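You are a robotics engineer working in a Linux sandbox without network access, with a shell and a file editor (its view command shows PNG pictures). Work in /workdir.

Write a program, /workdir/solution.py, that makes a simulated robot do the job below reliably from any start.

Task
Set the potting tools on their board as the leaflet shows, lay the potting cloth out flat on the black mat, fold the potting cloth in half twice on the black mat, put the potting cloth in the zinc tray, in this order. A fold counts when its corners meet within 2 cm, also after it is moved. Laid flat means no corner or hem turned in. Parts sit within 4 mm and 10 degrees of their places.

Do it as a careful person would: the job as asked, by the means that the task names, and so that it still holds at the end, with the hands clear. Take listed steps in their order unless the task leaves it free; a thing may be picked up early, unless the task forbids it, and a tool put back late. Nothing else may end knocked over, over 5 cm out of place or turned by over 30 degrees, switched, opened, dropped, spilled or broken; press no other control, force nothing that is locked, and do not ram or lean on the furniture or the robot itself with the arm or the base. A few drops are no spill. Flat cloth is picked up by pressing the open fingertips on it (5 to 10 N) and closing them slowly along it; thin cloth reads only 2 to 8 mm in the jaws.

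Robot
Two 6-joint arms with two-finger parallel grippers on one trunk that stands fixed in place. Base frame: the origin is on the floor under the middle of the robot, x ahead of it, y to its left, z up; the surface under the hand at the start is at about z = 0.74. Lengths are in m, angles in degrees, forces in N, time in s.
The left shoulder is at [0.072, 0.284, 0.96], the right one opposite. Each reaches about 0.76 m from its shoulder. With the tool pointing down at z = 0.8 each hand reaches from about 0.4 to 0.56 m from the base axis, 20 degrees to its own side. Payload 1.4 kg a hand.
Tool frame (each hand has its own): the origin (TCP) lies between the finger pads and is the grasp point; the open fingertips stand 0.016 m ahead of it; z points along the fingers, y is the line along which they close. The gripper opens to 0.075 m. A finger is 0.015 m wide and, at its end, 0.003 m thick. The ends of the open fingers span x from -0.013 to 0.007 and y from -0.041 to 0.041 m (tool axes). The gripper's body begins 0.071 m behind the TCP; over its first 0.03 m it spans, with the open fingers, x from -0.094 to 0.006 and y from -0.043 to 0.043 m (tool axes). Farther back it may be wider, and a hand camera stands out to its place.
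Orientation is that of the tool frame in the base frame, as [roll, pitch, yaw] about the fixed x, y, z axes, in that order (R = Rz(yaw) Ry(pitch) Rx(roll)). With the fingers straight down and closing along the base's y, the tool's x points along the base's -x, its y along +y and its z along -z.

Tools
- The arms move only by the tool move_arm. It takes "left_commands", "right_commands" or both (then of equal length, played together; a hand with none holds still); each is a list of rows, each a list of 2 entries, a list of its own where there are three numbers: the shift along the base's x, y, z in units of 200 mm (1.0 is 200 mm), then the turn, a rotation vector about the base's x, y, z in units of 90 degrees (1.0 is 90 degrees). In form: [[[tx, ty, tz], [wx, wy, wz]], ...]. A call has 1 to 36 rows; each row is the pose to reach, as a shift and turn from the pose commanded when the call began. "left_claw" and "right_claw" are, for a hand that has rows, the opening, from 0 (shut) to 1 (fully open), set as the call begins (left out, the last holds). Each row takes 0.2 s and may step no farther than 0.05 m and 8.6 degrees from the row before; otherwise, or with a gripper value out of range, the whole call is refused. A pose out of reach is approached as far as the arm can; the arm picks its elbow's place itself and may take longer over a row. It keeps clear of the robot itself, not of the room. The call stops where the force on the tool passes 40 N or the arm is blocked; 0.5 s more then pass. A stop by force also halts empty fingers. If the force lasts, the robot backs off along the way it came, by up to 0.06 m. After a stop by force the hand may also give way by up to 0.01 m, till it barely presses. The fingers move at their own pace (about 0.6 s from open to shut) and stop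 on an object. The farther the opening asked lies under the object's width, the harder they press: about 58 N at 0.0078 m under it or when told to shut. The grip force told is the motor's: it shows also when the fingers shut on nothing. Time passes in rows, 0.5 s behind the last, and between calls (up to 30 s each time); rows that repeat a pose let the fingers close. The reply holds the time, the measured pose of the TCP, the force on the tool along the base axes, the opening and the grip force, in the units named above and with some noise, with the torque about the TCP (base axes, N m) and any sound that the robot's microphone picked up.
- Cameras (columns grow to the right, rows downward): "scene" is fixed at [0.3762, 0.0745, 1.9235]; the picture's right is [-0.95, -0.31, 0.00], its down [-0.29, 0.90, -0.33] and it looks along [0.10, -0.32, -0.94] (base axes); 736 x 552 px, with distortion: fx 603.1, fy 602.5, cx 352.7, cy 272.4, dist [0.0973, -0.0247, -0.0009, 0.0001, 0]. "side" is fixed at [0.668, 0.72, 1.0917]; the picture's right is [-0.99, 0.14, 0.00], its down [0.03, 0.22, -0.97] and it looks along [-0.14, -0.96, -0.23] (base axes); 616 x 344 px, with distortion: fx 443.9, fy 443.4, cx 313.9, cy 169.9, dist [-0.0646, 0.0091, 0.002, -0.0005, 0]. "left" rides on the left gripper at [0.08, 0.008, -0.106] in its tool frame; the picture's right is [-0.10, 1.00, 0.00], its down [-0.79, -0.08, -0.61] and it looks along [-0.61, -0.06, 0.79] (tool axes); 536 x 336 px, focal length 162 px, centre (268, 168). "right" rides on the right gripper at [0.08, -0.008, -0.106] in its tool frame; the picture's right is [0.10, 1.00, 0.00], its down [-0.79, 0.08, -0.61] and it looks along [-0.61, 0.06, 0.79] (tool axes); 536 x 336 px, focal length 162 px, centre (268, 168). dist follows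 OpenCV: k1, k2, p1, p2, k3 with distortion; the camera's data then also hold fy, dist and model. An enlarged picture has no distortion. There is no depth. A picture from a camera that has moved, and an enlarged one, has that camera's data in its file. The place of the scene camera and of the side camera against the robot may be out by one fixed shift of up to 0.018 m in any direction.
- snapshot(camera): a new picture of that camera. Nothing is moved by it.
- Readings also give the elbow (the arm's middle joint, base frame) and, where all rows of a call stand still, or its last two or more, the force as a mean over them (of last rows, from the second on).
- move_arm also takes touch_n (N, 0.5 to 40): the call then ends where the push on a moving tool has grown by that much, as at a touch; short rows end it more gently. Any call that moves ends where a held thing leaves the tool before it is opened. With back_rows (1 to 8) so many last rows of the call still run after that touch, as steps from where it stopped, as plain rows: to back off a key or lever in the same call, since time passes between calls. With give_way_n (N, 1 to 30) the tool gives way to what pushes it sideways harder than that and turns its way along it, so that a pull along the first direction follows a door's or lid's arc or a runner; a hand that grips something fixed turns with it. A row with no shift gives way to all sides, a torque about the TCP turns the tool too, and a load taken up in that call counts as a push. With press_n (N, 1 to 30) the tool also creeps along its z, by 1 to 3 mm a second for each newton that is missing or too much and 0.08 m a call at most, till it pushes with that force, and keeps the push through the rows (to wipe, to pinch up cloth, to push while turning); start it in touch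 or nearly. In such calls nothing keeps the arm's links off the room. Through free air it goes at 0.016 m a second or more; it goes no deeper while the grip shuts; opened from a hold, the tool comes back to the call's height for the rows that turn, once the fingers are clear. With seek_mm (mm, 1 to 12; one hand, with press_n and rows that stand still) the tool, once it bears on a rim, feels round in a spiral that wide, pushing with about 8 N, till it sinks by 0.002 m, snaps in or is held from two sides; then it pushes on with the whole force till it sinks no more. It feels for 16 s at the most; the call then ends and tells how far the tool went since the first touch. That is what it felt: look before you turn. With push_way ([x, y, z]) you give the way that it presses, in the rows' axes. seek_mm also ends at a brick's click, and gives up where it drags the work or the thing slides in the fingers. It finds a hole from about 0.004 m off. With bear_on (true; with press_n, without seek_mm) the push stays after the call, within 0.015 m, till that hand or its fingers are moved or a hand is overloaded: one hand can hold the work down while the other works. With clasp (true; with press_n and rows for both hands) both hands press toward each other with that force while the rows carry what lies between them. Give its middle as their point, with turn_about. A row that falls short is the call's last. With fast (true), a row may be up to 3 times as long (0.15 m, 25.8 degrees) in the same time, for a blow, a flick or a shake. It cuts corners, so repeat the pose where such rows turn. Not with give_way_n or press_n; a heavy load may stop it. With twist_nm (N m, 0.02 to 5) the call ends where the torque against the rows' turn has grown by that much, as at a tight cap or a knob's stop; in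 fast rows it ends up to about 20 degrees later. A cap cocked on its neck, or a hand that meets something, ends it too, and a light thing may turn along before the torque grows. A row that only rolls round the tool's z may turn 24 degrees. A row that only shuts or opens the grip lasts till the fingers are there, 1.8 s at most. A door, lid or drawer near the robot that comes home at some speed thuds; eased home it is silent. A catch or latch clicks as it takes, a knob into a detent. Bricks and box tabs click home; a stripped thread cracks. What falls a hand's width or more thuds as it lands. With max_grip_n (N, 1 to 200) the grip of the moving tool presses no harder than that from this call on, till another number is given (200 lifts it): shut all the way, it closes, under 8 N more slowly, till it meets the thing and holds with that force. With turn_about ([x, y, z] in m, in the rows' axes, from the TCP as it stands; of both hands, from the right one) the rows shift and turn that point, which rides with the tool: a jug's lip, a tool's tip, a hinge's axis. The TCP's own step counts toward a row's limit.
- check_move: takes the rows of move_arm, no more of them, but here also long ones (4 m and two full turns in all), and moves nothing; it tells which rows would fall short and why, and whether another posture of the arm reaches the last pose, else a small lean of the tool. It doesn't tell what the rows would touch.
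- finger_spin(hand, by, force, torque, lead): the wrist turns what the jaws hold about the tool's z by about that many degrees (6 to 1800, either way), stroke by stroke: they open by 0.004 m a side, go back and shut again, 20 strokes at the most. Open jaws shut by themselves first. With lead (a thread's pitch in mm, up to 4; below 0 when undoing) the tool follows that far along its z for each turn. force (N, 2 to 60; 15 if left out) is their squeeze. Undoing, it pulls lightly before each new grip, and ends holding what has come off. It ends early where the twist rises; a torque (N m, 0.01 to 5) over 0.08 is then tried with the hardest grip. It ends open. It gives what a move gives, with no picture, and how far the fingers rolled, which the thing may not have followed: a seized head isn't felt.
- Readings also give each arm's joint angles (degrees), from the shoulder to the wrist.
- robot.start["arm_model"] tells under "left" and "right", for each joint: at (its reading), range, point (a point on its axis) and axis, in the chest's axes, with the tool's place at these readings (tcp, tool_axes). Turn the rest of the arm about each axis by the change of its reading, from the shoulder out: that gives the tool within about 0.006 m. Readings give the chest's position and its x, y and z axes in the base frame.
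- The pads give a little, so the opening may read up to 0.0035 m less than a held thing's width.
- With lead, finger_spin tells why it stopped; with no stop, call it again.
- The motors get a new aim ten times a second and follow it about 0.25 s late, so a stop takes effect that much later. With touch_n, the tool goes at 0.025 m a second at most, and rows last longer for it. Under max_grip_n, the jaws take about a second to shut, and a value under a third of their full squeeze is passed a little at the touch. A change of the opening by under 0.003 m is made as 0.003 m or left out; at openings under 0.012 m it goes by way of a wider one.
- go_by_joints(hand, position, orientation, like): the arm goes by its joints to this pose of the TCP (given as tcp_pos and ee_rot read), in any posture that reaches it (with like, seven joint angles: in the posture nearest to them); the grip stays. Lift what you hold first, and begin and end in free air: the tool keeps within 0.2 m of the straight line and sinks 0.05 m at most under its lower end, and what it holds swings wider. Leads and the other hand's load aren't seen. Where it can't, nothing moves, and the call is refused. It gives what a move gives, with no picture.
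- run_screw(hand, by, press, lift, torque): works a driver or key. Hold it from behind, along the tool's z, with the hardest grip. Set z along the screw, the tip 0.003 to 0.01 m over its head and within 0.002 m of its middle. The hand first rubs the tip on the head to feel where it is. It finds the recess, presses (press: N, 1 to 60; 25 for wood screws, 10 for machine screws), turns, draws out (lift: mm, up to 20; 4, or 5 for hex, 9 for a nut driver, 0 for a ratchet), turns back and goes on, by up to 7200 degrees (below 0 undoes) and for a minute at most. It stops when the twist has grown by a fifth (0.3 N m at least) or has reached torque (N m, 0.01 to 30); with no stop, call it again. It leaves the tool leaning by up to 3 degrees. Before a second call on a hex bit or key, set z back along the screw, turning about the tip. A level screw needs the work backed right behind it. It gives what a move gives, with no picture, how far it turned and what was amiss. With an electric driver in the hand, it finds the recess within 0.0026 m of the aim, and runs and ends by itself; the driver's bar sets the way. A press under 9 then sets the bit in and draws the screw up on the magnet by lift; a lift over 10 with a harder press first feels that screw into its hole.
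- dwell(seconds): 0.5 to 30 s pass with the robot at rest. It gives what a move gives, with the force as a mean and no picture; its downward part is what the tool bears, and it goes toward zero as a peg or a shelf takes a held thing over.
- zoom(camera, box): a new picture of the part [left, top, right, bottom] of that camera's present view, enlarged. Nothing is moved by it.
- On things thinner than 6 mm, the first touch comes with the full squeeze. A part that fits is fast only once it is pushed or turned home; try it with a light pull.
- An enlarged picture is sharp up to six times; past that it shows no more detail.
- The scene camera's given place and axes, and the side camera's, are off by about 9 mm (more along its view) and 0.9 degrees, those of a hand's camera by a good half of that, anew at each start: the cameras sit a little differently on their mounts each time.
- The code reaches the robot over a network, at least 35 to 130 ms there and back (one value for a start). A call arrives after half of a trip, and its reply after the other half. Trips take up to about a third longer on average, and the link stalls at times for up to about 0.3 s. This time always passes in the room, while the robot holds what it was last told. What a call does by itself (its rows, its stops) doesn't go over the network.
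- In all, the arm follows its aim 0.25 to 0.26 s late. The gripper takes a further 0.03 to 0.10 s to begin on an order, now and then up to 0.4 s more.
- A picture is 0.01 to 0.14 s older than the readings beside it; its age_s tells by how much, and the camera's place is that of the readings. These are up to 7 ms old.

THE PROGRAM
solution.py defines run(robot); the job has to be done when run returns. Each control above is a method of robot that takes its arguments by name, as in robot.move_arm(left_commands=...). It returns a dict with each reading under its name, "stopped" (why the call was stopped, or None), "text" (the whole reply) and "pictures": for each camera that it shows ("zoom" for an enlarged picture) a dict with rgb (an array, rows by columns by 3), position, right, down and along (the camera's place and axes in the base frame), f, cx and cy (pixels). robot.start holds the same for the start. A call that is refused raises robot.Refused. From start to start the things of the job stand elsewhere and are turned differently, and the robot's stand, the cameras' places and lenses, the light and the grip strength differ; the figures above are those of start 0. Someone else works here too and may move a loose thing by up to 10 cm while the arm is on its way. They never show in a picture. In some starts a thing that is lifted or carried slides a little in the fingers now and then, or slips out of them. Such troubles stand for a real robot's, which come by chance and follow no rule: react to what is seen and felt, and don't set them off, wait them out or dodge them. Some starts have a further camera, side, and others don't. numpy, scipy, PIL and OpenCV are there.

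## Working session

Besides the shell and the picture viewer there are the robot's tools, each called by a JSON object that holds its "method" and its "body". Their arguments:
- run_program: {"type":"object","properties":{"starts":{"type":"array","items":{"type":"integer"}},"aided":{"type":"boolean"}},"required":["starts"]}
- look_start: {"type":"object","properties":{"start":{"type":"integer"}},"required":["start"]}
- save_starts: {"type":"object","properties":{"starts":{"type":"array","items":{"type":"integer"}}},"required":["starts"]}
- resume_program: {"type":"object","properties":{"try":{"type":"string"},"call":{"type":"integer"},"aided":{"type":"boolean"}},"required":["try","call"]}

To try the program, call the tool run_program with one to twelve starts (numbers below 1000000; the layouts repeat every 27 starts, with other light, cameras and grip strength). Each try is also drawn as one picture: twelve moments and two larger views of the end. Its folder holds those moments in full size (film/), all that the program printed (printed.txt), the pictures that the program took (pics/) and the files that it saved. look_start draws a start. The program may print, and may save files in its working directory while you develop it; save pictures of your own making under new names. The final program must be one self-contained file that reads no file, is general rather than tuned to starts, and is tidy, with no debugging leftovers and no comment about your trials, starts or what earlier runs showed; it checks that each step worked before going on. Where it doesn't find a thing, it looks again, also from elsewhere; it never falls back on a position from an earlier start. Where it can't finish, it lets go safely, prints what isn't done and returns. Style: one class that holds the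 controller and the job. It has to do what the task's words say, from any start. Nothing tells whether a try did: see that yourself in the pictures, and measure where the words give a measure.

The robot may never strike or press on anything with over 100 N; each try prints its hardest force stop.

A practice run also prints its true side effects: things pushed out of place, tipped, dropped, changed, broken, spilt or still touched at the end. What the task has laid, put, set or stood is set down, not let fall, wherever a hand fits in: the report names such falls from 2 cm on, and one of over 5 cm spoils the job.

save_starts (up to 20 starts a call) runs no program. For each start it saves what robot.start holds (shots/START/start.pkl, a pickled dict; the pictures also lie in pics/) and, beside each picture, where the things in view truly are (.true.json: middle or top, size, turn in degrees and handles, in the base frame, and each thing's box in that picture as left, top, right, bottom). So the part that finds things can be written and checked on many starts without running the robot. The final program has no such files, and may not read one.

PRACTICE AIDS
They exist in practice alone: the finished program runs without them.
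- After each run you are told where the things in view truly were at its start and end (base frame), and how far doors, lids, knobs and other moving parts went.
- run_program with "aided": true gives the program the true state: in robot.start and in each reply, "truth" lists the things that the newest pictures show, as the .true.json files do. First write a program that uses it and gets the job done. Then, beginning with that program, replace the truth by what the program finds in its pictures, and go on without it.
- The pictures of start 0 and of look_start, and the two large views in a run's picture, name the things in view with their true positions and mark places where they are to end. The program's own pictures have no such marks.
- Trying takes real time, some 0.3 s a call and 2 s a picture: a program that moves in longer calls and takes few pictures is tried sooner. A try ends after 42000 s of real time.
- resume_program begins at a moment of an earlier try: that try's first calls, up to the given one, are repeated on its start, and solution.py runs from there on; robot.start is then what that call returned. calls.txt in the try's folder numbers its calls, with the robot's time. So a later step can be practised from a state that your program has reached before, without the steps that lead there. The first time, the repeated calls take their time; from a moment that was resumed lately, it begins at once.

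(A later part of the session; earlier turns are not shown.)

View /workdir/tmp/m.png

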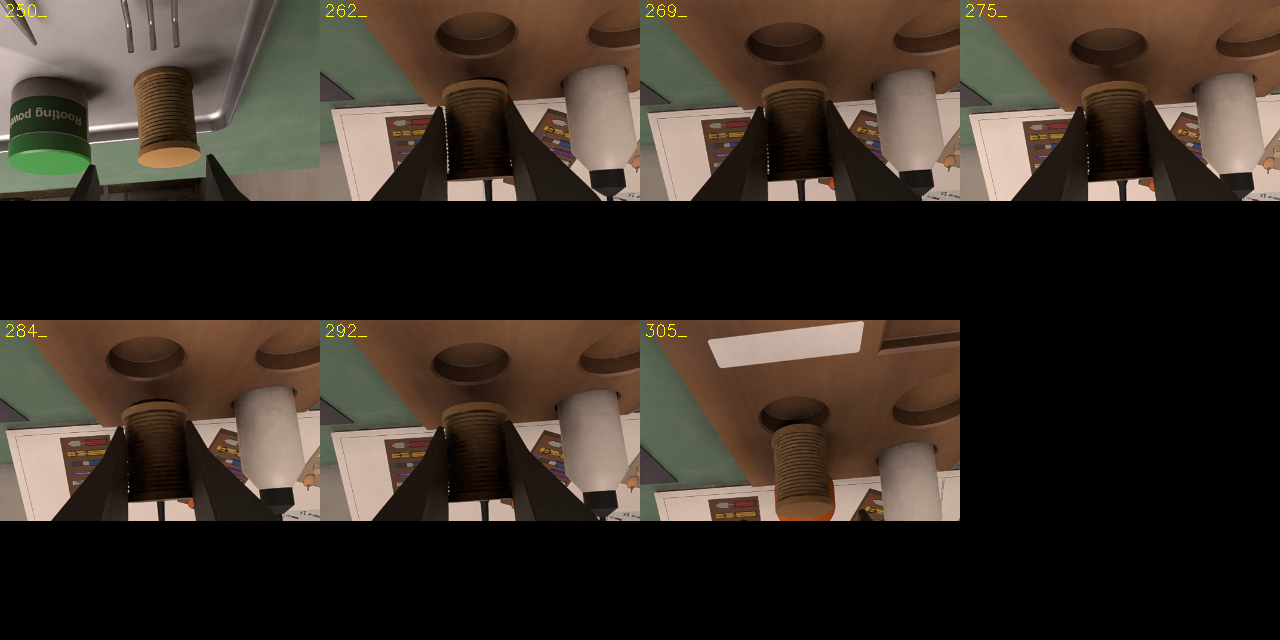

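```bash
cd /workdir && cp -r src tmp/src_c32a && python3 - <<'E'
from ed import *
f='src/k_items.py'
sub(f,'''        if best is None or best.quality < (0.3 if item.name in self.seated else 1.0 if item.name in self.handled else 0.47):''','''        if best is None or best.quality < (0.3 + 0.2 * item.upright if item.name in self.seated else 1.0 if item.name in self.handled else 0.47):''')
sub(f,'''    def check_seat(self, hand, item):
        """Counts an item as seated if a hand's camera shows it in its seat."""''','''    def check_seat(self, hand, item, least):
        """Counts an item as seated if a hand's camera shows it in its seat at least this clearly."""''')
sub(f,'''        if item.upright and fit.quality > 0.36:
            self.handled.discard(item.name)
        if fit.quality < 0.36 or norm''','''        if item.upright and fit.quality > least:
            self.handled.discard(item.name)
        if fit.quality < least or norm''')
sub(f,'''            self.check_seat(hand, item)
        elif''','''            self.check_seat(hand, item, 0.55 if item.parts[0].colour == "tan" else 0.36)
        elif''')
sub(f,'''        self.check_seat(hand, item)
        self.follow({hand: [self.hover_over(hand, T)]}, 0.03, still=0)
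        log('   INSPECTED''','''        self.check_seat(hand, item, 0.36 if elsewhere is None else 0.55)
        self.follow({hand: [self.hover_over(hand, T)]}, 0.03, still=0)
        log('   INSPECTED''')
E
cat src/q_fold.py
```

```text
    # ------------------------------------------------------------ folding

    def footprint_costs(self, ground, middles, u, half):
        """How unfit the mat is for a rectangle of cloth at these middles, with its first half size along u."""
        shape = box_grid((0, 0), half, 0.02)[:, :2] @ np.array([u, across(u)])
        return map_value(ground, ground.cost, np.asarray(middles)[..., None, :] + shape).mean(-1)

    def crease_grips(self, view, corners, sides, insets):
        """The ways for two hands to pinch a crease that runs from the middle of one of these sides to the opposite one."""
        halves, grips = (corners + np.roll(corners, -1, 0)) / 2, []
        for k in sides:
            u = unit(halves[k] - halves[k - 2])
            left, right = inset_point(view, halves[k], -u, insets[k]), inset_point(view, halves[k - 2], u, insets[k - 2])
            poses, cost = self.pinch_pair({"left": left, "right": right}, dict.fromkeys(HANDS, heading(across(u))), FOLD_GAP)
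            grips.append(NS(u=u, middle=(left + right) / 2, reach=norm(left - right) / 2, poses=poses, cost=cost, inner={}))
        return [grip for grip in grips if grip.cost < 50]

    def first_grips(self, view):
        return self.crease_grips(view, hem_corners(view), range(4), [HEM_INSET] * 4)

    def strip_grips(self, view, strip):
        """The ways to pinch the strip across its middle, each with the inner pinch that the hand at the open edge makes first."""
        grips, rest = self.crease_grips(view, strip.corners, (0, 2), (HEM_INSET, 0.0, RIDGE_INSET, 0.0)), RIDGE_INSET - OPEN_INSET
        for grip in grips:
            hand = min(HANDS, key=lambda h: SIDE[h] * grip.u @ strip.facing)
            grip.inner, grip.middle, grip.reach = {hand: grip.poses[hand]}, grip.middle + SIDE[hand] * grip.u * rest / 2, grip.reach + rest / 2
            T, cost = self.pinch_options(hand, grip.middle + SIDE[hand] * grip.u * grip.reach, heading(across(grip.u)), RIDGE_GAP, 0.0)
            cost += (50 * (T[:, :3, 1] @ grip.poses[hand][:3, 1] < 0)
                     + 2 * crowding(self.arms_apart({hand: T, OTHER[hand]: grip.poses[OTHER[hand]][None]}, FOLD_GAP)))
            grip.poses[hand], grip.cost = T[cost.argmin()], 0.3 * grip.cost + cost.min()
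        return [grip for grip in grips if grip.cost < 50]

    def fold_places(self, grips, run, sequel):
        """Where cloth that hangs from its crease may be laid after such a run, best first; sequel(way) rates the way that the crease comes to face."""
        ground, middles, places = self.ground_costs(), box_grid(self.mat[:2, 3], (0.14, 0.14), 0.014)[:, :2], []
        for grip, side in itertools.product(grips, (1, -1)):
            way, width = side * across(grip.u), grip.reach + HEM_INSET + 0.01
            cost = (grip.cost + sequel(way) + 8 * self.footprint_costs(ground, middles, grip.u, (width, HALF_SIDE / 2 + 0.015))
                    + 0.15 * self.footprint_costs(ground, middles - way * (run - 0.1), grip.u, (width, 0.02)) + np.linalg.norm(middles - grip.middle, axis=1))
            for h in HANDS:
                end = middles + SIDE[h] * grip.u * grip.reach + way * (HALF_SIDE / 2 - RIDGE)
                last, first = (np.linalg.norm(p - SHOULDER[h][:2], axis=1) for p in (end, end - way * (run - 0.02)))
                cost = cost + (8 * np.maximum(last - 0.5, 0) + 8 * np.maximum(first - 0.6, 0) + 8 * np.maximum(0.26 - np.minimum(last, first), 0)
                               + 15 * np.maximum(0.06 - map_value(ground, ground.room, end), 0))
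            places += [NS(cost=float(cost[k]), grip=grip, way=way, middle=middles[k]) for k in np.argsort(cost)[[0, 8, 30, 80]]]
        return sorted(places, key=lambda place: place.cost)

    def plan_folds(self, grips, route, sequel, closed=(0, 0)):
        """Ways to lift the cloth by its crease and lay it down along a route, with its closed edge the higher one; best first."""
        found, (backs, heights, tilts, slants) = [], np.array([(0, HALF_SIDE + 0.032, 0, 0), *route]).T
        for place in self.fold_places(grips, backs[1], sequel):
            grip = place.grip
            middles = np.c_[place.middle + np.outer(HALF_SIDE / 2 - RIDGE - backs, place.way), MAT_Z + heights]
            middles[0, :2] = grip.middle
            arms = grip.reach * np.c_[np.outer(np.cos(slants), grip.u), np.sin(slants) * np.sign(grip.u @ closed)]
            turns = [turn(tilt * lift_to(across(place.way), 0.0)) for tilt in tilts]
            place.plans, effort = self.plan_routes(grip.poses, {h: middles + SIDE[h] * arms for h in HANDS},
                                                   {h: [R @ grip.poses[h][:3, :3] for R in turns] for h in HANDS}, creased=True)
            place.parts = (grip.cost, place.cost, effort)  # DEV
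            place.cost += 0.2 * effort
            found += [place] if effort < 50 else []
            if len(found) == 6:
                break
        return sorted(found, key=lambda place: place.cost)

    def to_tray(self):
        return unit(self.tray[:2, 3] - self.mat[:2, 3])

    def hover_for(self, grip):
        for hand, T in grip.poses.items():
            if norm(self.where(hand) - shifted(T, 0.06 * UP)) > 0.1:
                self.travel(hand, shifted(T, 0.06 * UP), FOLD_GAP, still=2)

    def corner_rise(self, corners, k):
        """How high a corner stands: seen at a slant from the nearer hand, it juts out over the hem that runs across the view."""
        hand = min(HANDS, key=lambda h: norm(self.tip(h)[:2] - corners[k]))
        sight = lift_to(corners[k], MAT_Z) - (self.where(hand) @ MOUNT[hand])[:3, 3]
        hem, out = sorted((unit(corners[k] - corners[k - i]) for i in (1, 3)), key=lambda u: u @ sight[:2])
        near = self.look_at_cloth(hand, corners[k] - 0.04 * hem - 0.015 * out, 0.08)
        if near is None:
            return 0.0
        along, beyond = np.array([-hem, out]) @ (near.outline[plan_sample(near, near.unknown, near.outline[None])[0] == 0] - corners[k]).T
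        tip, rest = along < 0.035, (along > 0.045) & (beyond > -0.03)
        dev_near(self, near, None, corners[k])  # DEV
        if min(tip.sum(), rest.sum()) < 10:
            return 0.0
        return (beyond[tip].max() - np.median(beyond[rest])) / max(out @ sight[:2] / -sight[2] - 0.4, 0.4)

    def first_folds(self, view):
        """Ways to make the first fold, best first. A corner that stands up is best put in the lower layer, where it is held down."""
        corners, grips = hem_corners(view), self.first_grips(view)
        self.hover_for(min(grips, key=lambda grip: grip.cost))
        rises = np.array([self.corner_rise(corners, k) for k in range(4)])
        dev_rises(self, corners, rises)  # DEV
        return self.plan_folds(grips, FIRST_FOLD, lambda way: 150 * np.clip(rises - 0.007, 0, 0.02) @ ((corners - view.middle) @ way < 0)
                               - 0.2 * way @ self.to_tray())

    def second_folds(self, view, strip):
        return self.plan_folds(self.strip_grips(view, strip), SECOND_FOLD,
                               lambda way: 0.5 * way[0] - 0.3 * unit(way + strip.facing) @ self.to_tray(), strip.facing)

    def strip_places(self, middles, yaws, margin):
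        """The best few of these middles for the strip's second fold, for each of the ways that it may face; with their costs."""
        ground, places = self.ground_costs(), []
        reach = np.max([np.linalg.norm(middles - SHOULDER[h][:2], axis=1) for h in HANDS], 0)
        for facing in map(direction, yaws):
            cost = (6 * self.footprint_costs(ground, middles, facing, (HALF_SIDE / 2 + 0.01, HALF_SIDE + 0.01))
                    - 0.3 * facing @ self.to_tray() + 1.5 * facing[0] ** 2 + 5 * np.maximum(reach - 0.46, 0))
            for k in np.argsort(cost)[:25:8]:
                points = middles[k] + np.outer([HALF_SIDE / 2 - HEM_INSET, RIDGE_INSET - HALF_SIDE / 2 + margin], facing)
                grip = 0.6 * min(self.pinch_pair(dict(zip(HANDS, points[::s])), dict.fromkeys(HANDS, heading(across(facing))), FOLD_GAP)[1] for s in (1, -1))
                places.append(NS(cost=cost[k] + grip, middle=middles[k], yaw=heading(facing), grip=grip))
        return sorted(places, key=lambda place: place.cost)

    def steer_strip(self, strip, places):
        """Draws the strip by a corner, as the first of the strokes that bring it at the least cost to a good one of these places."""
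        ground, counts = self.ground_costs(), (17, 17, 49)
        origin, steps = np.r_[self.mat[:2, 3] - 0.16, heading(strip.facing) - 2.4], np.array([0.02, 0.02, 0.1])
        states = np.vstack([origin + steps * np.indices(counts).reshape(3, -1).T, [*strip.middle, heading(strip.facing)]])
        points = placed(np.array([flat_pose(x, y, 0.0, yaw) for x, y, yaw in states]), box_grid((0, 0), (HALF_SIDE / 2, HALF_SIDE), 0.06))
        lying = 0.1 * map_value(ground, ground.cost, points).mean(1) + 2.5 * np.maximum(0.02 - map_value(ground, ground.free, points).min(1), 0)
        amiss = np.min([0.15 * place.cost + 2 * np.maximum(np.abs(wrap(states[:, 2] - place.yaw)) - 0.05, 0)
                        + 4 * np.maximum(np.linalg.norm(states[:, :2] - place.middle, axis=1) - 0.02, 0)
                        for place in places if place.cost < places[0].cost + 0.5], 0)
        *tips, after = strip_pulls(states)
        reach = np.min([np.max([np.linalg.norm(p[..., :2] - SHOULDER[h][:2], axis=2) for p in tips], 0) for h in HANDS], 0)
        effort = 0.04 + np.interp(reach, [0.58, 0.62, 0.64], [0, 0.03, 3])
        effort += sum(map_value(ground, 3 * np.maximum(0.03 - ground.room, 0) + 0.03 * ground.cost, p) for p in tips)
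        cells, value = np.moveaxis((after - origin) / steps, 2, 0), lying + amiss
        for _ in range(7):
            ratings = effort + ndimage.map_coordinates(value[:-1].reshape(counts), cells, order=1, mode="nearest")
            value = lying + np.minimum(amiss, ratings.min(1))
        return any(self.draw_cloth(tips[0][-1, k, :2], (tips[1] - tips[0])[-1, k, :2]) for k in np.argsort(ratings[-1])[:25])

    def arrange_strip(self, closed):
        """Turns and straightens the strip until both hands can take it across its middle; gives the view and the strip, or None."""
        places = self.strip_places(box_grid(self.mat[:2, 3], (0.14, 0.14), 0.014)[:, :2], heading(closed) + np.radians(range(-120, 121, 10)), 0.004)
        for attempt in range(16):
            view = self.cloth_in_sight()
            strip = view and oblong(view, closed)
            if not strip or not 0.4 < view.share < 0.56:
                return None
            closed, short = strip.facing, CLOTH_SIDE + 0.003 - strip.sides[[0, 2]]
            here, best = self.strip_places(strip.middle[None], [heading(closed)], 0.0)[0], places[0]
            flaw = max(*short, *strip.ragged[[0, 2]], 0.7 * strip.skew)
            dev_strip(self, view, strip, flaw, here, best)  # DEV
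            if attempt == 15 and flaw < 0.02:
                return view, strip
            if flaw < 0.035 and (here.grip > best.grip + 1.2 or here.cost > best.cost + 0.7 + 0.03 * attempt ** 2):
                self.steer_strip(strip, places)
            elif flaw > 0.008 + 0.0004 * attempt:
                k = 2 * int(short.argmax())
                ends = sorted(((k, k + 1), (k + 1, k)), key=lambda e: (strip.corners[e[0]] - strip.corners[e[1]]) @ (strip.middle - best.middle))
                any(self.draw_cloth(strip.corners[i] + 0.04 * unit(strip.middle - strip.corners[i]) + 0.01 * unit(strip.corners[3 - i] - strip.corners[i]),
                                    (0.015 + flaw) * unit(strip.corners[i] - strip.corners[other])) for i, other in ends)
            else:
                return view, strip
        return None

    def grip_ridge(self, hand, T):
        """Brings the parted fingers, clear of the mat, to a pose astride a ridge of cloth and shuts them; tells whether they hold two layers."""
        self.follow({hand: [shifted(T, 0.001 * UP)]}, 0.015)
        self.settle(hand, T, 0.002, 2)
        self.work_jaws([hand], 0, 2, max_grip_n=25)
        log('   ridge', hand, self.gap(hand))  # DEV
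        return self.gap(hand) > TWO_LAYERS

    def pinch_strip(self, poses, inner):
        """Takes both layers of the strip. Only a pinch at its closed edge raises both, so the other hand follows that ridge outward."""
        (hand, T), = inner.items()
        first = OTHER[hand]
        if not self.pinch({first: poses[first]}, FOLD_GAP, 0.03, 0.003):
            return False
        self.follow({hand: [shifted(T, 0.045 * UP)]}, claws={hand: RIDGE_GAP})
        self.settle(hand, shifted(T, 0.045 * UP), 0.002, 2)
        if not self.grip_ridge(hand, shifted(T, 0.005 * UP)):
            lifted = self.where(first)
            self.follow({first: [lifted, shifted(lifted, 0.025 * UP)], hand: [shifted(T, 0.005 * UP)] * 2}, 0.01, claws={hand: RIDGE_GAP})
            self.grip_ridge(hand, shifted(T, 0.003 * UP))
            self.follow({first: [lifted]}, 0.015)
        if self.gap(hand) < TWO_LAYERS:
            return False
        self.follow({hand: [shifted(T, 0.03 * UP), shifted(T, 0.01 * UP)]}, 0.015)
        self.work_jaws([hand], 0.022)
        return self.grip_ridge(hand, shifted(poses[hand], 0.007 * UP))

    def aim_fold(self, view, places):
        """Takes the hands over the crease for the first passable place and aims them by their own cameras; gives that place, or None."""
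        for place in places:
            grip = place.grip
            self.hover_for(grip)
            if self.passable({h: [T, *place.plans[h]] for h, T in grip.poses.items()}):
                dev_place(self, place)  # DEV
                shifts = {h: self.cloth_shift(h, view, apply(T, FINGERTIP)[:2]) for h, T in grip.poses.items()}
                if any(shift is None for shift in shifts.values()):
                    break
                grip.poses = {h: shifted(T, lift_to(shifts[h], 0.0)) for h, T in grip.poses.items()}
                grip.inner = {h: shifted(T, lift_to(sum(shifts.values()) / 2, 0.0)) for h, T in grip.inner.items()}
                return place
        return None

    def fold(self, place):
        """Pinches the crease with both hands, lifts the cloth and lays it at a place; tells whether they held it all the way."""
        grip = place.grip
        held = self.pinch_strip(grip.poses, grip.inner) if grip.inner else self.pinch(grip.poses, FOLD_GAP, 0.012, 0.003)
        dev_ridge(self, None, place, None)  # DEV
        if not held or max(map(self.gap, HANDS)) > WAD:
            self.let_go(HANDS, FOLD_GAP)
            return False
        held = not self.follow(place.plans, 0.03, free=False) and all(map(self.holds_cloth, HANDS))
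        dev_laid(self)  # DEV
        self.release_crease(HANDS)
        return held

    def release_crease(self, hands):
        """Opens a little and draws the fingers back off the crease."""
        if max(self.tip(h)[2] for h in hands) > MAT_Z + 0.03:
            return self.put_down()
        self.work_jaws(hands, 0.016)
        back = {h: shifted(self.where(h), 0.004 * UP - 0.035 * self.where(h)[:3, 2]) for h in hands}
        return self.follow({h: [T, shifted(T, 0.05 * UP)] for h, T in back.items()}, 0.02, still=0)

    def fold_once(self):
        """Lays the cloth out flat and folds it in half; gives the way that the crease faces, or None."""
        for _ in range(4):
            view = self.lay_flat()
            if view is None:
                break
            dev_stage(self, 'flat')  # DEV
            place = self.aim_fold(view, self.first_folds(view))
            if place and self.fold(place):
                return place.way
        return None

    def fold_again(self, closed):
        """Folds the strip, whose crease faces this way, in half; gives the ways that both creases face, or None.

        A pinch that fails has shifted one layer on the other, so there is no second one."""
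        dev_stage(self, 'fold1', closed)  # DEV
        for _ in range(3):
            view, strip = self.arrange_strip(closed) or (None, None)
            if strip is None:
                break
            dev_stage(self, 'strip', strip.facing)  # DEV
            closed, place = strip.facing, self.aim_fold(view, self.second_folds(view, strip))
            if place:
                return (closed, place.way) if self.fold(place) else None
        return None

    # ------------------------------------------------------------ taking the folded cloth to the tray

    def aim_packet(self, creases):
        """Turns the folded cloth until its closed corner points at the tray; gives how it lies then, or None if it is not folded."""
        for attempt in range(5):
            packet = folded_packet(self.cloth_in_sight(), creases)
            if packet is None:
                break
            swing = wrap(heading(self.tray[:2, 3] - packet.middle) - heading(sum(packet.creases)))
            dev_packet(self, packet.view, packet, swing)  # DEV
            if abs(swing) < 0.3 or attempt == 4:
                break
            swing = next((s for s in np.clip(swing, -1.4, 1.4) * np.array([1, 0.6, 0.3]) if self.draw_cloth(packet.middle, np.zeros(2), s, WIDE_GAP)), 0.0)
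            creases = turned(packet.creases, 0.55 * swing)
        return packet

    def plan_tow(self, point, inward, by):
        """How one hand, tilted toward the folded cloth, takes its crease at a point and tows it, low, over the rim into the tray.

        Where the tray is far off, the hand turns on the way and keeps to the tray's near side."""
        best = NS(cost=math.inf)
        for swing, tilt, hand in itertools.product((0.0, 0.3, -0.3, 0.6, -0.6), (0.7, 0.45, 0.15), HANDS):
            end = point + by - 0.05 * abs(swing) * unit(point + by - SHOULDER[hand][:2])
            route = [*lift_to([point + 0.04 * unit(by), end - 0.03 * unit(by)], MAT_Z + TOW_HEIGHT), lift_to(end, TRAY_Z + 0.009)]
            poses, costs = self.pinch_options(hand, point, heading(inward), TOW_GAP, 0.0, [pose(p=0.03 * UP - 0.03 * tilt * inward)],
                                              MAT_Z + 0.005 + 0.01 * tilt, tilt * np.cross(inward, UP))
            costs += 6 * abs(swing) + 7 * (0.7 - tilt) + 50 * (lowest(poses, TOW_GAP, 0.025) < MAT_Z + 0.006)
            for half in np.split(np.arange(len(poses)), 2):
                k = half[costs[half].argmin()]
                if costs[k] < min(best.cost, 50):
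                    axes = [turn(s * swing * UP) @ poses[k, :3, :3] for s in (0, 1, 1)]
                    plans, cost = self.plan_routes({hand: poses[k]}, {hand: route}, {hand: axes}, creased=True)
                    if cost < 50 and costs[k] + 0.2 * cost < best.cost:
                        best = NS(cost=costs[k] + 0.2 * cost, hand=hand, pose=poses[k], plans=plans, run=0.025 * tilt, swing=swing)
        return best

    def scoop(self, hand, T, inward, run):
        """Slides the parted fingers this far inward round a crease and shuts them: higher if they stick on the mat, deeper if they miss a layer."""
        for depth in (0.0, 0.005):
            goal = shifted(T, depth * (inward - 0.4 * UP))
            before = shifted(goal, -run * inward)
            self.work_jaws([hand], TOW_GAP)
            for station, step in ((shifted(before, 0.025 * UP), 0.02), (before, 0.012), (goal, 0.008)):
                self.follow({hand: [station]}, step)
                self.settle(hand, station, 0.002, 2)
            self.work_jaws([hand], 0, 2, max_grip_n=25)
            if self.gap(hand) > WAD:
                self.settle(hand, shifted(goal, 0.003 * UP), 0.001, 2)
                self.work_jaws([hand], 0, 2, max_grip_n=25)
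            log('   tow grip', self.gap(hand), np.round((self.tip(hand) - apply(goal, FINGERTIP)) * 1e3, 1)); dev_scoop(self, hand)  # DEV
            if self.gap(hand) > 0.004:
                break

    def tow(self, packet, aside, attempt):
        """Takes the folded cloth this far from its closed corner and tows it into the tray; gives the ways that its creases face then, or None.

        The first attempts leave off sooner where the hand's camera or the jaws raise a doubt."""
        k = int((packet.corners[1] - packet.corners[0]) @ packet.creases[0] > 0)
        apex, along, back = packet.corners[k], packet.corners[1 - k] - packet.corners[k], packet.corners[3 - k] - packet.corners[k]
        point = apex + unit(back) * np.clip(norm(back) - HALF_SIDE + RIDGE - 0.008, 0.004, 0.012) + aside * unit(along)
        by, inward = self.tray[:2, 3] - packet.middle, lift_to(unit(across(along) * (across(along) @ back)), 0.0)
        plan = self.plan_tow(point, inward, by + 0.015 * unit(by))
        log('   tow', plan.cost, plan.cost < 50 and (plan.hand, plan.run), 'size', packet.sides)  # DEV
        if plan.cost >= 50:
            self.draw_cloth(apex + 0.07 * unit(packet.middle - apex), 0.09 * unit(unit(by) * (norm(by) > 0.4) + 0.5 * unit(-apex)), gap=RIDGE_GAP)
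            return None
        hand = plan.hand
        self.travel(hand, shifted(plan.pose, 0.05 * UP), RIDGE_GAP, still=2)
        shift = self.cloth_shift(hand, packet.view, point)
        if shift is None and attempt == 0:
            return None
        self.scoop(hand, plan.pose if shift is None else shifted(plan.pose, lift_to(shift / 2, 0.0)), inward, plan.run)
        if not (TWO_LAYERS if attempt < 4 else ONE_LAYER) < self.gap(hand) < WAD:
            self.let_go([hand], RIDGE_GAP)
            return None
        self.follow(plan.plans, 0.025, free=False)
        dev_laid(self)  # DEV
        held = self.holds_cloth(hand)
        self.release_crease([hand])
        return turned(packet.creases, plan.swing * held)

    def settle_in_tray(self, creases):
        """Slides the folded cloth off the tray's rim, square into its middle; gives how it lies once it is inside, or None."""
        for attempt in range(4):
            self.park()
            self.track_furniture(self.picture("scene"))
            packet = folded_packet(self.look_at_cloth("scene", self.tray[:2, 3], 0.3), creases)
            if packet is None:
                break
            margin = (TRAY_HALF - np.abs(apply(inverse(self.tray), lift_to(packet.view.outline, TRAY_Z))[:, :2])).min()
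            dev_tray(self, packet, margin)  # DEV
            if margin > (0.026, 0.016, 0.008, 0.004)[attempt]:
                return packet
            if attempt == 3 or norm(packet.middle - self.tray[:2, 3]) > 0.11:
                break
            swing = 0.8 * ((heading(self.tray[:, 0]) - heading(packet.facing) + math.pi / 4) % (math.pi / 2) - math.pi / 4)
            self.draw_cloth(packet.middle, self.tray[:2, 3] - packet.middle, swing, WIDE_GAP, TRAY_Z + 0.002)
            creases = turned(packet.creases, 0.55 * swing)
        return None

    def stow_cloth(self, creases, slip):
        """Brings the folded cloth, whose creases face these ways, into the tray; tells whether it lies there with no more slip than this."""
        dev_stage(self, 'fold2', creases)  # DEV
        if dev_redo(self): return False  # DEV
        for attempt, aside in enumerate((0.03, 0.03, 0.03, 0.045, 0.06, 0.03, 0.045)):
            packet = self.aim_packet(creases)
            if packet is None or (attempt == 0 and packet.slip > slip):
                break
            creases = self.tow(packet, aside, attempt)
            stowed, creases = creases and self.settle_in_tray(creases), creases or packet.creases
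            if stowed:
                return stowed.slip <= slip
        return False
```

```bash
cd /workdir && for d in runs/078_start57 runs/08[5-9]_*; do awk -v d=${d#runs/} '/CHECKPOINT strip/{c=1;printf "\n%s:", d} c&&/^   pinch/{printf " P %s %s %s %s%s%s|",$2,$4,$5,$12,$13,$14} c&&/^   ridge/{printf " %s",$3} c&&/laid/{printf " LAID";c=0;w=1} c&&/^(ROUND|STRIP|SMOOTH)/{printf " FAIL";c=0} w&&/^PACKET/{print_=$0; sub(/^PACKET [^ ]* /,"",print_); printf " %s",substr(print_,1,60);w=0}' $d/dev.txt; done; echo; grep -n "RIDGE\|WAD\|TWO_LAYERS\|ONE_LAYER\|OPEN_INSET\|HEM_INSET\|FOLD_GAP" src/e_cloth_vision.py src/a_geom.py src/d_space.py | head
```

```text
078_start57: P right 40 0.0031 [4,8,5]]| 0.0048 0.0055 LAID share 0.266 [188, 193, 197, 198] swing 102 LAYERS s [5, -7, 
085_start63: P right 40 0.0031 [5,4,4]]| 0.005 0.0058 LAID share 0.267 [190, 191, 193, 202] swing 98 LAYERS s [13, -1, 
085_start66: P right 40 0.0032 [3,8,5]]| 0.0046 0.0053 LAID share 0.265 [192, 186, 196, 199] swing 92 LAYERS s [5, -2, 0
085_start79: P right 40 0.0032 [4,7,5]]| 0.0037 0.0053 LAID share 0.266 [192, 190, 194, 198] swing 105 LAYERS s [4, -3, 
086_start68: P right 36 0.003 [1,1,5]]| 0.0046 0.0051 LAID share 0.265 [190, 193, 192, 198] swing 76 LAYERS s [5, -4, 0
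087_start100: P right 36 0.003 [4,3,4]]| 0.0046 0.0049 LAID share 0.262 [187, 188, 194, 198] swing 67 LAYERS s [9, -1, 0
087_start98: P right 40 0.0035 [1,3,4]]| 0.0042 0.0049 LAID share 0.258 [189, 182, 195, 197] swing 79 LAYERS s [3, -3, 0
088_start110: P right 40 0.0034 [6,10,6]]| 0.0046 0.0049 LAID share 0.263 [191, 190, 194, 195] swing 101 LAYERS s [6, 1, 0
088_start111: P right 36 0.0032 [-1,4,4]]| 0.0048 0.004 LAID share 0.267 [188, 194, 191, 202] swing 76 LAYERS s [5, -5, 0
088_start112: P right 32 0.002 [3,6,3]]| 0.0024 0.0024 FAIL
088_start112: FAIL
088_start112: P right 40 0.0032 [-4,2,1]]| 0.0132 0.0136 FAIL
088_start113: P right 40 0.003 [7,7,3]]| 0.0048 0.0046 LAID share 0.267 [190, 192, 193, 200] swing 89 LAYERS s [4, -2, 0
088_start115: P right 40 0.0038 [4,6,6]]| 0.0049 0.0059 LAID share 0.265 [193, 189, 193, 197] swing 84 LAYERS s [3, -2, 0
088_start117: P right 40 0.0034 [5,7,3]]| 0.0021 0.0026 FAIL
088_start117: P right 40 0.003 [3,2,2]]| 0.004 0.004 LAID share 0.271 [190, 190, 193, 213] swing 72 LAYERS s [21, -3, 
088_start118: P right 40 0.0036 [6,7,6]]| 0.0053 0.0059 LAID share 0.263 [191, 188, 197, 195] swing 94 LAYERS s [7, 1, 0,
088_start119: P right 40 0.0035 [2,7,2]]| 0.0051 0.0061 LAID share 0.262 [191, 186, 198, 194] swing 82 LAYERS s [6, -1, 0
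088_start120: P right 40 0.0031 [2,4,4]]| 0.0048 0.0051 LAID share 0.262 [190, 186, 197, 197] swing 80 LAYERS s [4, 3, 0,
088_start122: P right 40 0.0032 [5,9,5]]| 0.0042 0.0064 LAID share 0.264 [189, 190, 193, 199] swing 95 LAYERS s [8, 1, 0,
089_start139: P right 40 0.0 [13,-4,1]]| FAIL
089_start143: P right 40 0.0032 [1,2,4]]| 0.0036 0.0056 LAID share 0.263 [188, 188, 197, 196] swing 74 slip 7 LAYERS s [8
089_start150: P right 40 0.0028 [2,4,2]]| 0.0048 0.005 LAID share 0.263 [193, 184, 194, 199] swing 89 slip 5 LAYERS s [5
089_start150: P right 40 0.003 [3,5,3]]| 0.0044 0.005 LAID share 0.266 [193, 190, 192, 200] swing 91 slip 13 LAYERS s [
089_start152: P right 40 0.0038 [5,11,8]]| 0.0123 0.0134 FAIL
089_start155: P right 40 0.003 [5,7,5]]| 0.0046 0.0053 LAID share 0.269 [193, 194, 190, 201] swing 99 slip 5 LAYERS s [2
089_start157: P right 40 0.0035 [1,5,5]]| 0.0042 0.0046 LAID share 0.256 [189, 182, 191, 198] swing 74 slip 5 LAYERS s [4
089_start160: P right 40 0.0032 [4,5,6]]| 0.0047 0.005 LAID share 0.259 [189, 186, 191, 196] swing 87 slip 6 LAYERS s [2
089_start160: P right 40 0.0032 [4,7,6]]| 0.004 0.005 LAID share 0.263 [190, 189, 192, 198] swing 91 slip 3 LAYERS s [6
089_start162: P left 40 0.004 [2,-5,6]]| 0.005 0.0059 LAID share 0.275 [192, 203, 200, 193] swing 120 slip 6 LAYERS s [
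src/e_cloth_vision.py:9:PINCH_GAP, FOLD_GAP, STROKE_GAP, HEM_INSET = 0.045, 0.05, 0.02, 0.014
src/e_cloth_vision.py:10:OPEN_INSET, RIDGE_INSET, RIDGE_GAP = 0.022, 0.082, 0.036
src/e_cloth_vision.py:14:HALF_SIDE, RIDGE, EASY_REACH = CLOTH_SIDE / 2, 0.024, 0.52
src/e_cloth_vision.py:18:ONE_LAYER, TWO_LAYERS, WAD = 0.001, 0.00285, 0.009
src/e_cloth_vision.py:131:    points = smooth + across(along) * (HEM_INSET + 0.008 * (1.2 - hem))[:, None]
```

```bash
cd /workdir && python3 vv.py 6 265 runs/089_start152/v_03[5-9]_round.pkl runs/089_start152/v_040_round.pkl runs/089_start143/v_03[5-9]_round.pkl runs/089_start143/v_04[0-5]_round.pkl runs/089_start139/v_039_round.pkl runs/089_start162/v_03[6-9]_round.pkl runs/089_start162/v_04[0-1]_round.pkl; for s in 152 143 162; do awk '/ROUND 03[5]|ROUND 036/{c=1} c&&/^ROUND/{printf "\n%s %s %s %s %s %s",$2,$4,$5,$6,$7,$8} c&&/^   pinch/{printf " %s:%s",substr($2,1,1),$5} c&&/corner dist/{printf " %s%s%s%s",$3,$4,$5,$6} c&&/stretch/{printf " W%s",$5}' runs/089_start$s/dev.txt | head -13; echo; done; sed -n 95,165p src/e_cloth_vision.py
```

```text
035_round 0.43 {'left': '1.0', 'right': '1.0'} [60,295,312,57] l:0.0036 [324,114,131,311] r:0.0025 W0.372
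036_round 0.44 {'right': '1.0', 'left': '1.0'} [384,151,36,357] r:0.0034 [75,269,311,41] l:0.0048 W0.415
037_round 0.33 {'left': '0.9', 'right': '0.9'} [52,240,410,89] l:0.0025 [373,190,43,276] r:0.0022 W0.436
038_round 0.31 {'left': '1.0', 'right': '0.0'} [236,67,300,78] l:0.0125 [230,63,299,82] l:0.0139 [190,80,317,103] l:0.0052 [394,226,55,168] r:0.0022 W0.296
039_round 0.28 {'left': '0.0', 'right': '0.0'} [60,115,366,158] l:0.0038 [267,150,140,150] r:0.0 [265,151,121,158] r:0.0021 W0.267
040_round 0.31 {'right': '1.0'} open 0.35 [304,147,52,27] r:0.0027
041_round 0.27 {'right': '1.0', 'left': '0.0'} [43,219,200,70] r:0.0025 [274,65,101,294] l:0.0022 W0.314
042_round 0.36 {'right': '1.0', 'left': '1.0'} [102,189,151,164] r:0.0036 [184,68,97,273] l:0.0022 W0.159
043_round 0.37 {'left': '1.0', 'right': '0.0'}
044_round 0.36 {'left': '1.0', 'right': '0.7'} [208,153,63,278] l:0.0024 [134,179,243,55] r:0.0027 W0.241
048_round 0.69 {'left': '1.0', 'right': '1.0'}
049_round 0.64 {'left': '1.0', 'right': '1.0'}


035_round 0.26 {'left': '1.0', 'right': '1.0'} [49,42,42,51] l:0.0024 [207,155,204,207] r:0.006 W0.164
036_round 0.24 {'right': '1.0', 'left': '0.8'} [83,210,146,98] r:0.0024 [196,36,101,176] l:0.0024 W0.383
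037_round 0.33 {'right': '1.0', 'left': '1.0'} [191,295,96,58] r:0.002 [68,189,90,230] l:0.0024 W0.293
038_round 0.49 {'left': '1.0', 'right': '0.0'} [229,69,79,264] l:0.0024 [297,217,126,64] r:0.0028 W0.226
039_round 0.35 {'left': '1.0', 'right': '0.0'} [45,186,146,284] l:0.0 [44,190,139,279] l:0.0024 [225,126,63,127] r:0.0036 W0.239
040_round 0.38 {'left': '1.0', 'right': '0.0'} [75,169,237,156] l:0.0024 [207,62,127,199] r:0.0036 W0.225
041_round 0.28 {'left': '0.8', 'right': '0.3'} [95,118,91,24] l:0.0024
042_round 0.45 {'left': '1.0', 'right': '0.0'} [27,77,71,297] l:0.0024 [244,209,217,46] r:0.0036 W0.336
043_round 0.26 {'left': '1.0'} open 0.27 [112,98,56,238] l:0.0024
044_round 0.22 {'left': '1.0', 'right': '1.0'} [53,78,169,79] l:0.002 [106,142,17,171] r:0.0024 W0.189
045_round 0.61 {'left': '1.0', 'right': '1.0'} [62,232,240,121] l:0.0024

036_round 0.26 {'right': '1.0'} open 0.26 [210,209,214,214] r:0.0021
037_round 0.22 {'right': '0.5', 'left': '0.1'} [51,20,54,132] r:0.0021 [194,193,153,148] l:0.0034 W0.259
038_round 0.29 {'left': '1.0', 'right': '1.0'} [310,182,26,36] l:0.0023 [116,108,173,162] r:0.0025 W0.354
039_round 0.33 {'left': '1.0', 'right': '1.0'}
040_round 0.34 {'left': '1.0', 'right': '1.0'} [307,295,229,65] l:0.0061 [160,131,40,157] r:0.0025 W0.179
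041_round 0.49 {'left': '1.0', 'right': '1.0'} [173,228,237,159] l:0.0025 [134,36,249,294] r:0.0021 W0.250
042_round 0.33 {'right': '1.0', 'left': '0.7'} [151,82,48,212] r:0.0025 [88,278,230,30] l:0.0034 W0.262
043_round 0.45 {'left': '1.0', 'right': '1.0'} [57,265,221,150] l:0.0036 [139,54,107,253] r:0.0025 W0.199
044_round 0.67 {'left': '1.0', 'right': '1.0'} [189,335,292,91] l:0.0032 [180,56,238,320] r:0.0 [175,72,220,310] r:0.0025 W0.348
045_round 0.46 {'left': '1.0', 'right': '1.0'} [63,350,200,66] l:0.0021 [290,59,122,325] r:0.0025 W0.301
050_round 0.96 {'left': '1.0', 'right': '1.0'} [305,455,363,29] l:0.0025 [452,299,64,307] r:0.0025 W0.341
051_round 0.77 {'left': '1.0', 'right': '1.0'} [56,357,398,174] l:0.0025 [346,56,185,391] r:0.0025 W0.347
    ahead, behind = (np.roll(P, -s * 15, 0) - np.roll(P, -s * 2, 0) for s in (1, -1))
    opening = np.arctan2((across(ahead) * behind).sum(1), (ahead * behind).sum(1)) % (2 * math.pi)
    chord = np.linalg.norm(np.roll(P, -10, 0) - np.roll(P, 10, 0), axis=1) + (opening > 2.5)
    corners, ticks = [], np.arange(0.003, 0.059, 0.002)
    for i in np.flatnonzero((chord == ndimage.minimum_filter1d(chord, 17, mode="wrap")) & (opening < 2.4)):
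        lines, bend = [], 0.0
        for s in (1, -1):
            arc = P[(i + s * np.arange(3, 20)) % len(P)]
            _, spread, axes = np.linalg.svd(arc - arc.mean(0))
            lines.append((arc.mean(0), axes[0] * np.sign(axes[0] @ (arc[-1] - arc[0]))))
            bend = max(bend, spread[1] / math.sqrt(len(arc)))
        (a, u), (b, v) = lines
        angle = math.atan2(across(u) @ v, u @ v) % (2 * math.pi)
        tip = a + u * (across(v) @ (b - a)) / (across(v) @ u) if 0.5 < angle < 2.5 else P[i]
        blunt = float(np.linalg.norm(P - tip, axis=1).min())
        tip = tip if blunt < 0.008 else P[i]
        stripes = stripe_match(view, tip + ticks[:, None, None] * u + ticks[:, None] * v, ticks, ticks, STRIPE_INSETS)[0]
        own = (np.clip((stripes - 0.35) / 0.35, 0, 1) * np.clip(1.5 - abs(angle - math.pi / 2) / 0.4, 0, 1)
               * np.clip(1.6 - blunt / 0.006, 0, 1) * np.clip(1.6 - bend / 0.002, 0.2, 1))
        if not plan_sample(view, view.unknown, P[None, i:i + 1])[0, 0]:
            pointed = np.clip((0.108 - norm(P[i - 30] - P[(i + 30) % len(P)])) / 0.024, 0, 1)
            corners.append(NS(tip=tip, own=float(own), pointed=float(pointed)))
    return corners


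def edge_spots(view):
    """Places for a pinch, every 6 mm along the outline: how much the edge there looks like a hem, and how near a corner may be."""
    P = view.outline
    smooth = ndimage.uniform_filter1d(P, 15, axis=0, mode="wrap")[::3]
    chords = (np.roll(P, -13, 0) - np.roll(P, 13, 0))[::3]
    along = chords / np.linalg.norm(chords, axis=1, keepdims=True)
    ticks, phases, match = np.arange(-0.03, 0.031, 0.002), np.arange(0, STRIPE_PERIOD, 0.002), 0.0
    for depths in (np.arange(0.003, 0.036, 0.002), np.arange(0.003, 0.059, 0.002)):
        grid = smooth[:, None, None] + ticks[:, None, None] * along[:, None, None] + depths[:, None] * across(along)[:, None, None]
        match = match + stripe_match(view, grid, ticks, depths, phases) / 2
    hem = np.clip((match - 0.5) / 0.25, 0, 1) * np.clip((np.linalg.norm(chords, axis=1) - 0.046) / 0.004, 0, 1)
    points = smooth + across(along) * (HEM_INSET + 0.008 * (1.2 - hem))[:, None]
    footing = plan_sample(view, view.depth, points[:, None] + np.array([-0.5, 0.5])[:, None] * PINCH_GAP * along[:, None]).min(1)
    seen = plan_sample(view, view.unknown, smooth[None])[0] == 0
    by_corners = np.array([max(c.own, 0.5 * c.pointed) * np.interp(np.linalg.norm(points - c.tip, axis=1), *CORNER_WORTH) for c in view.corners] + [0 * hem])
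    worth = hem + by_corners.max(0) + by_corners.min(0) - 100 * np.maximum(0.009 - footing, 0) - 3 * ~seen
    return NS(edge=smooth, points=points, along=along, hem=hem * seen, worth=worth)


def hold_worth(spots):
    """For each two spots, what it is worth to hold both. Most if they lie on opposite hems, and a third hem runs close by between them."""
    first, count, span = np.arange(len(spots.hem))[:, None], len(spots.hem), spots.points - spots.points[:, None]
    length, steps, flaws = np.linalg.norm(span, axis=2) + 1e-9, (first.T - first) % count, np.cumsum(np.tile(1 - spots.hem, 2))
    facing = spots.hem[:, None] * np.interp((across(spots.along)[:, None] * span).sum(2) / length, [-0.2, 0.0, 0.7, 0.93, 0.985], [0, 0.3, 0.4, 0.7, 1])
    run = SPOT_STEP * steps
    close_by = np.interp(SPOT_STEP * (flaws[first + steps] - flaws[first]), [0.1, 0.3], [1, 0]) * np.interp(run - length, [0.12, 0.26], [1, 0])
    full_width = np.interp(length, [0.28, 0.3, 0.325, 0.37, 0.41], [-0.25, 0.1, 1, 1, 0])
    return (1.5 * facing * facing.T * full_width * (1 + np.maximum(close_by, close_by.T))
            + np.interp(length, [0.1, 0.11, 0.17, 0.3, 0.38, 0.43], [-50, -0.3, 0.3, 0.75, 0.75, -0.5]))


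def hem_corners(view):
    """Where the lines along the four sides of a roughly oblong outline meet, anticlockwise."""
    P = view.outline
    corners = cv2.boxPoints(cv2.minAreaRect((P * 1000).astype(np.float32))) / 1000.0
    corners = corners[np.argsort([heading(c - view.middle) for c in corners])]
    for scale in (0.02, 0.012, 0.007, 0.004, 0.003):
        lines = []
        for a, b in zip(corners, np.roll(corners, -1, 0)):
            u = unit(b - a)
            along, inward = (P - a) @ u, (P - a) @ across(u)
            weight = (np.abs(along - norm(b - a) / 2) < norm(b - a) / 2 - 0.008) / (1 + (inward / scale) ** 2) + 1e-9
            slope, offset = np.polyfit(along, inward, 1, w=weight)
            lines.append((a + offset * across(u), u + slope * across(u)))
        corners = np.array([a + u * (across(v) @ (b - a)) / (across(v) @ u) for (a, u), (b, v) in zip(lines[-1:] + lines, lines)])
    return corners
```

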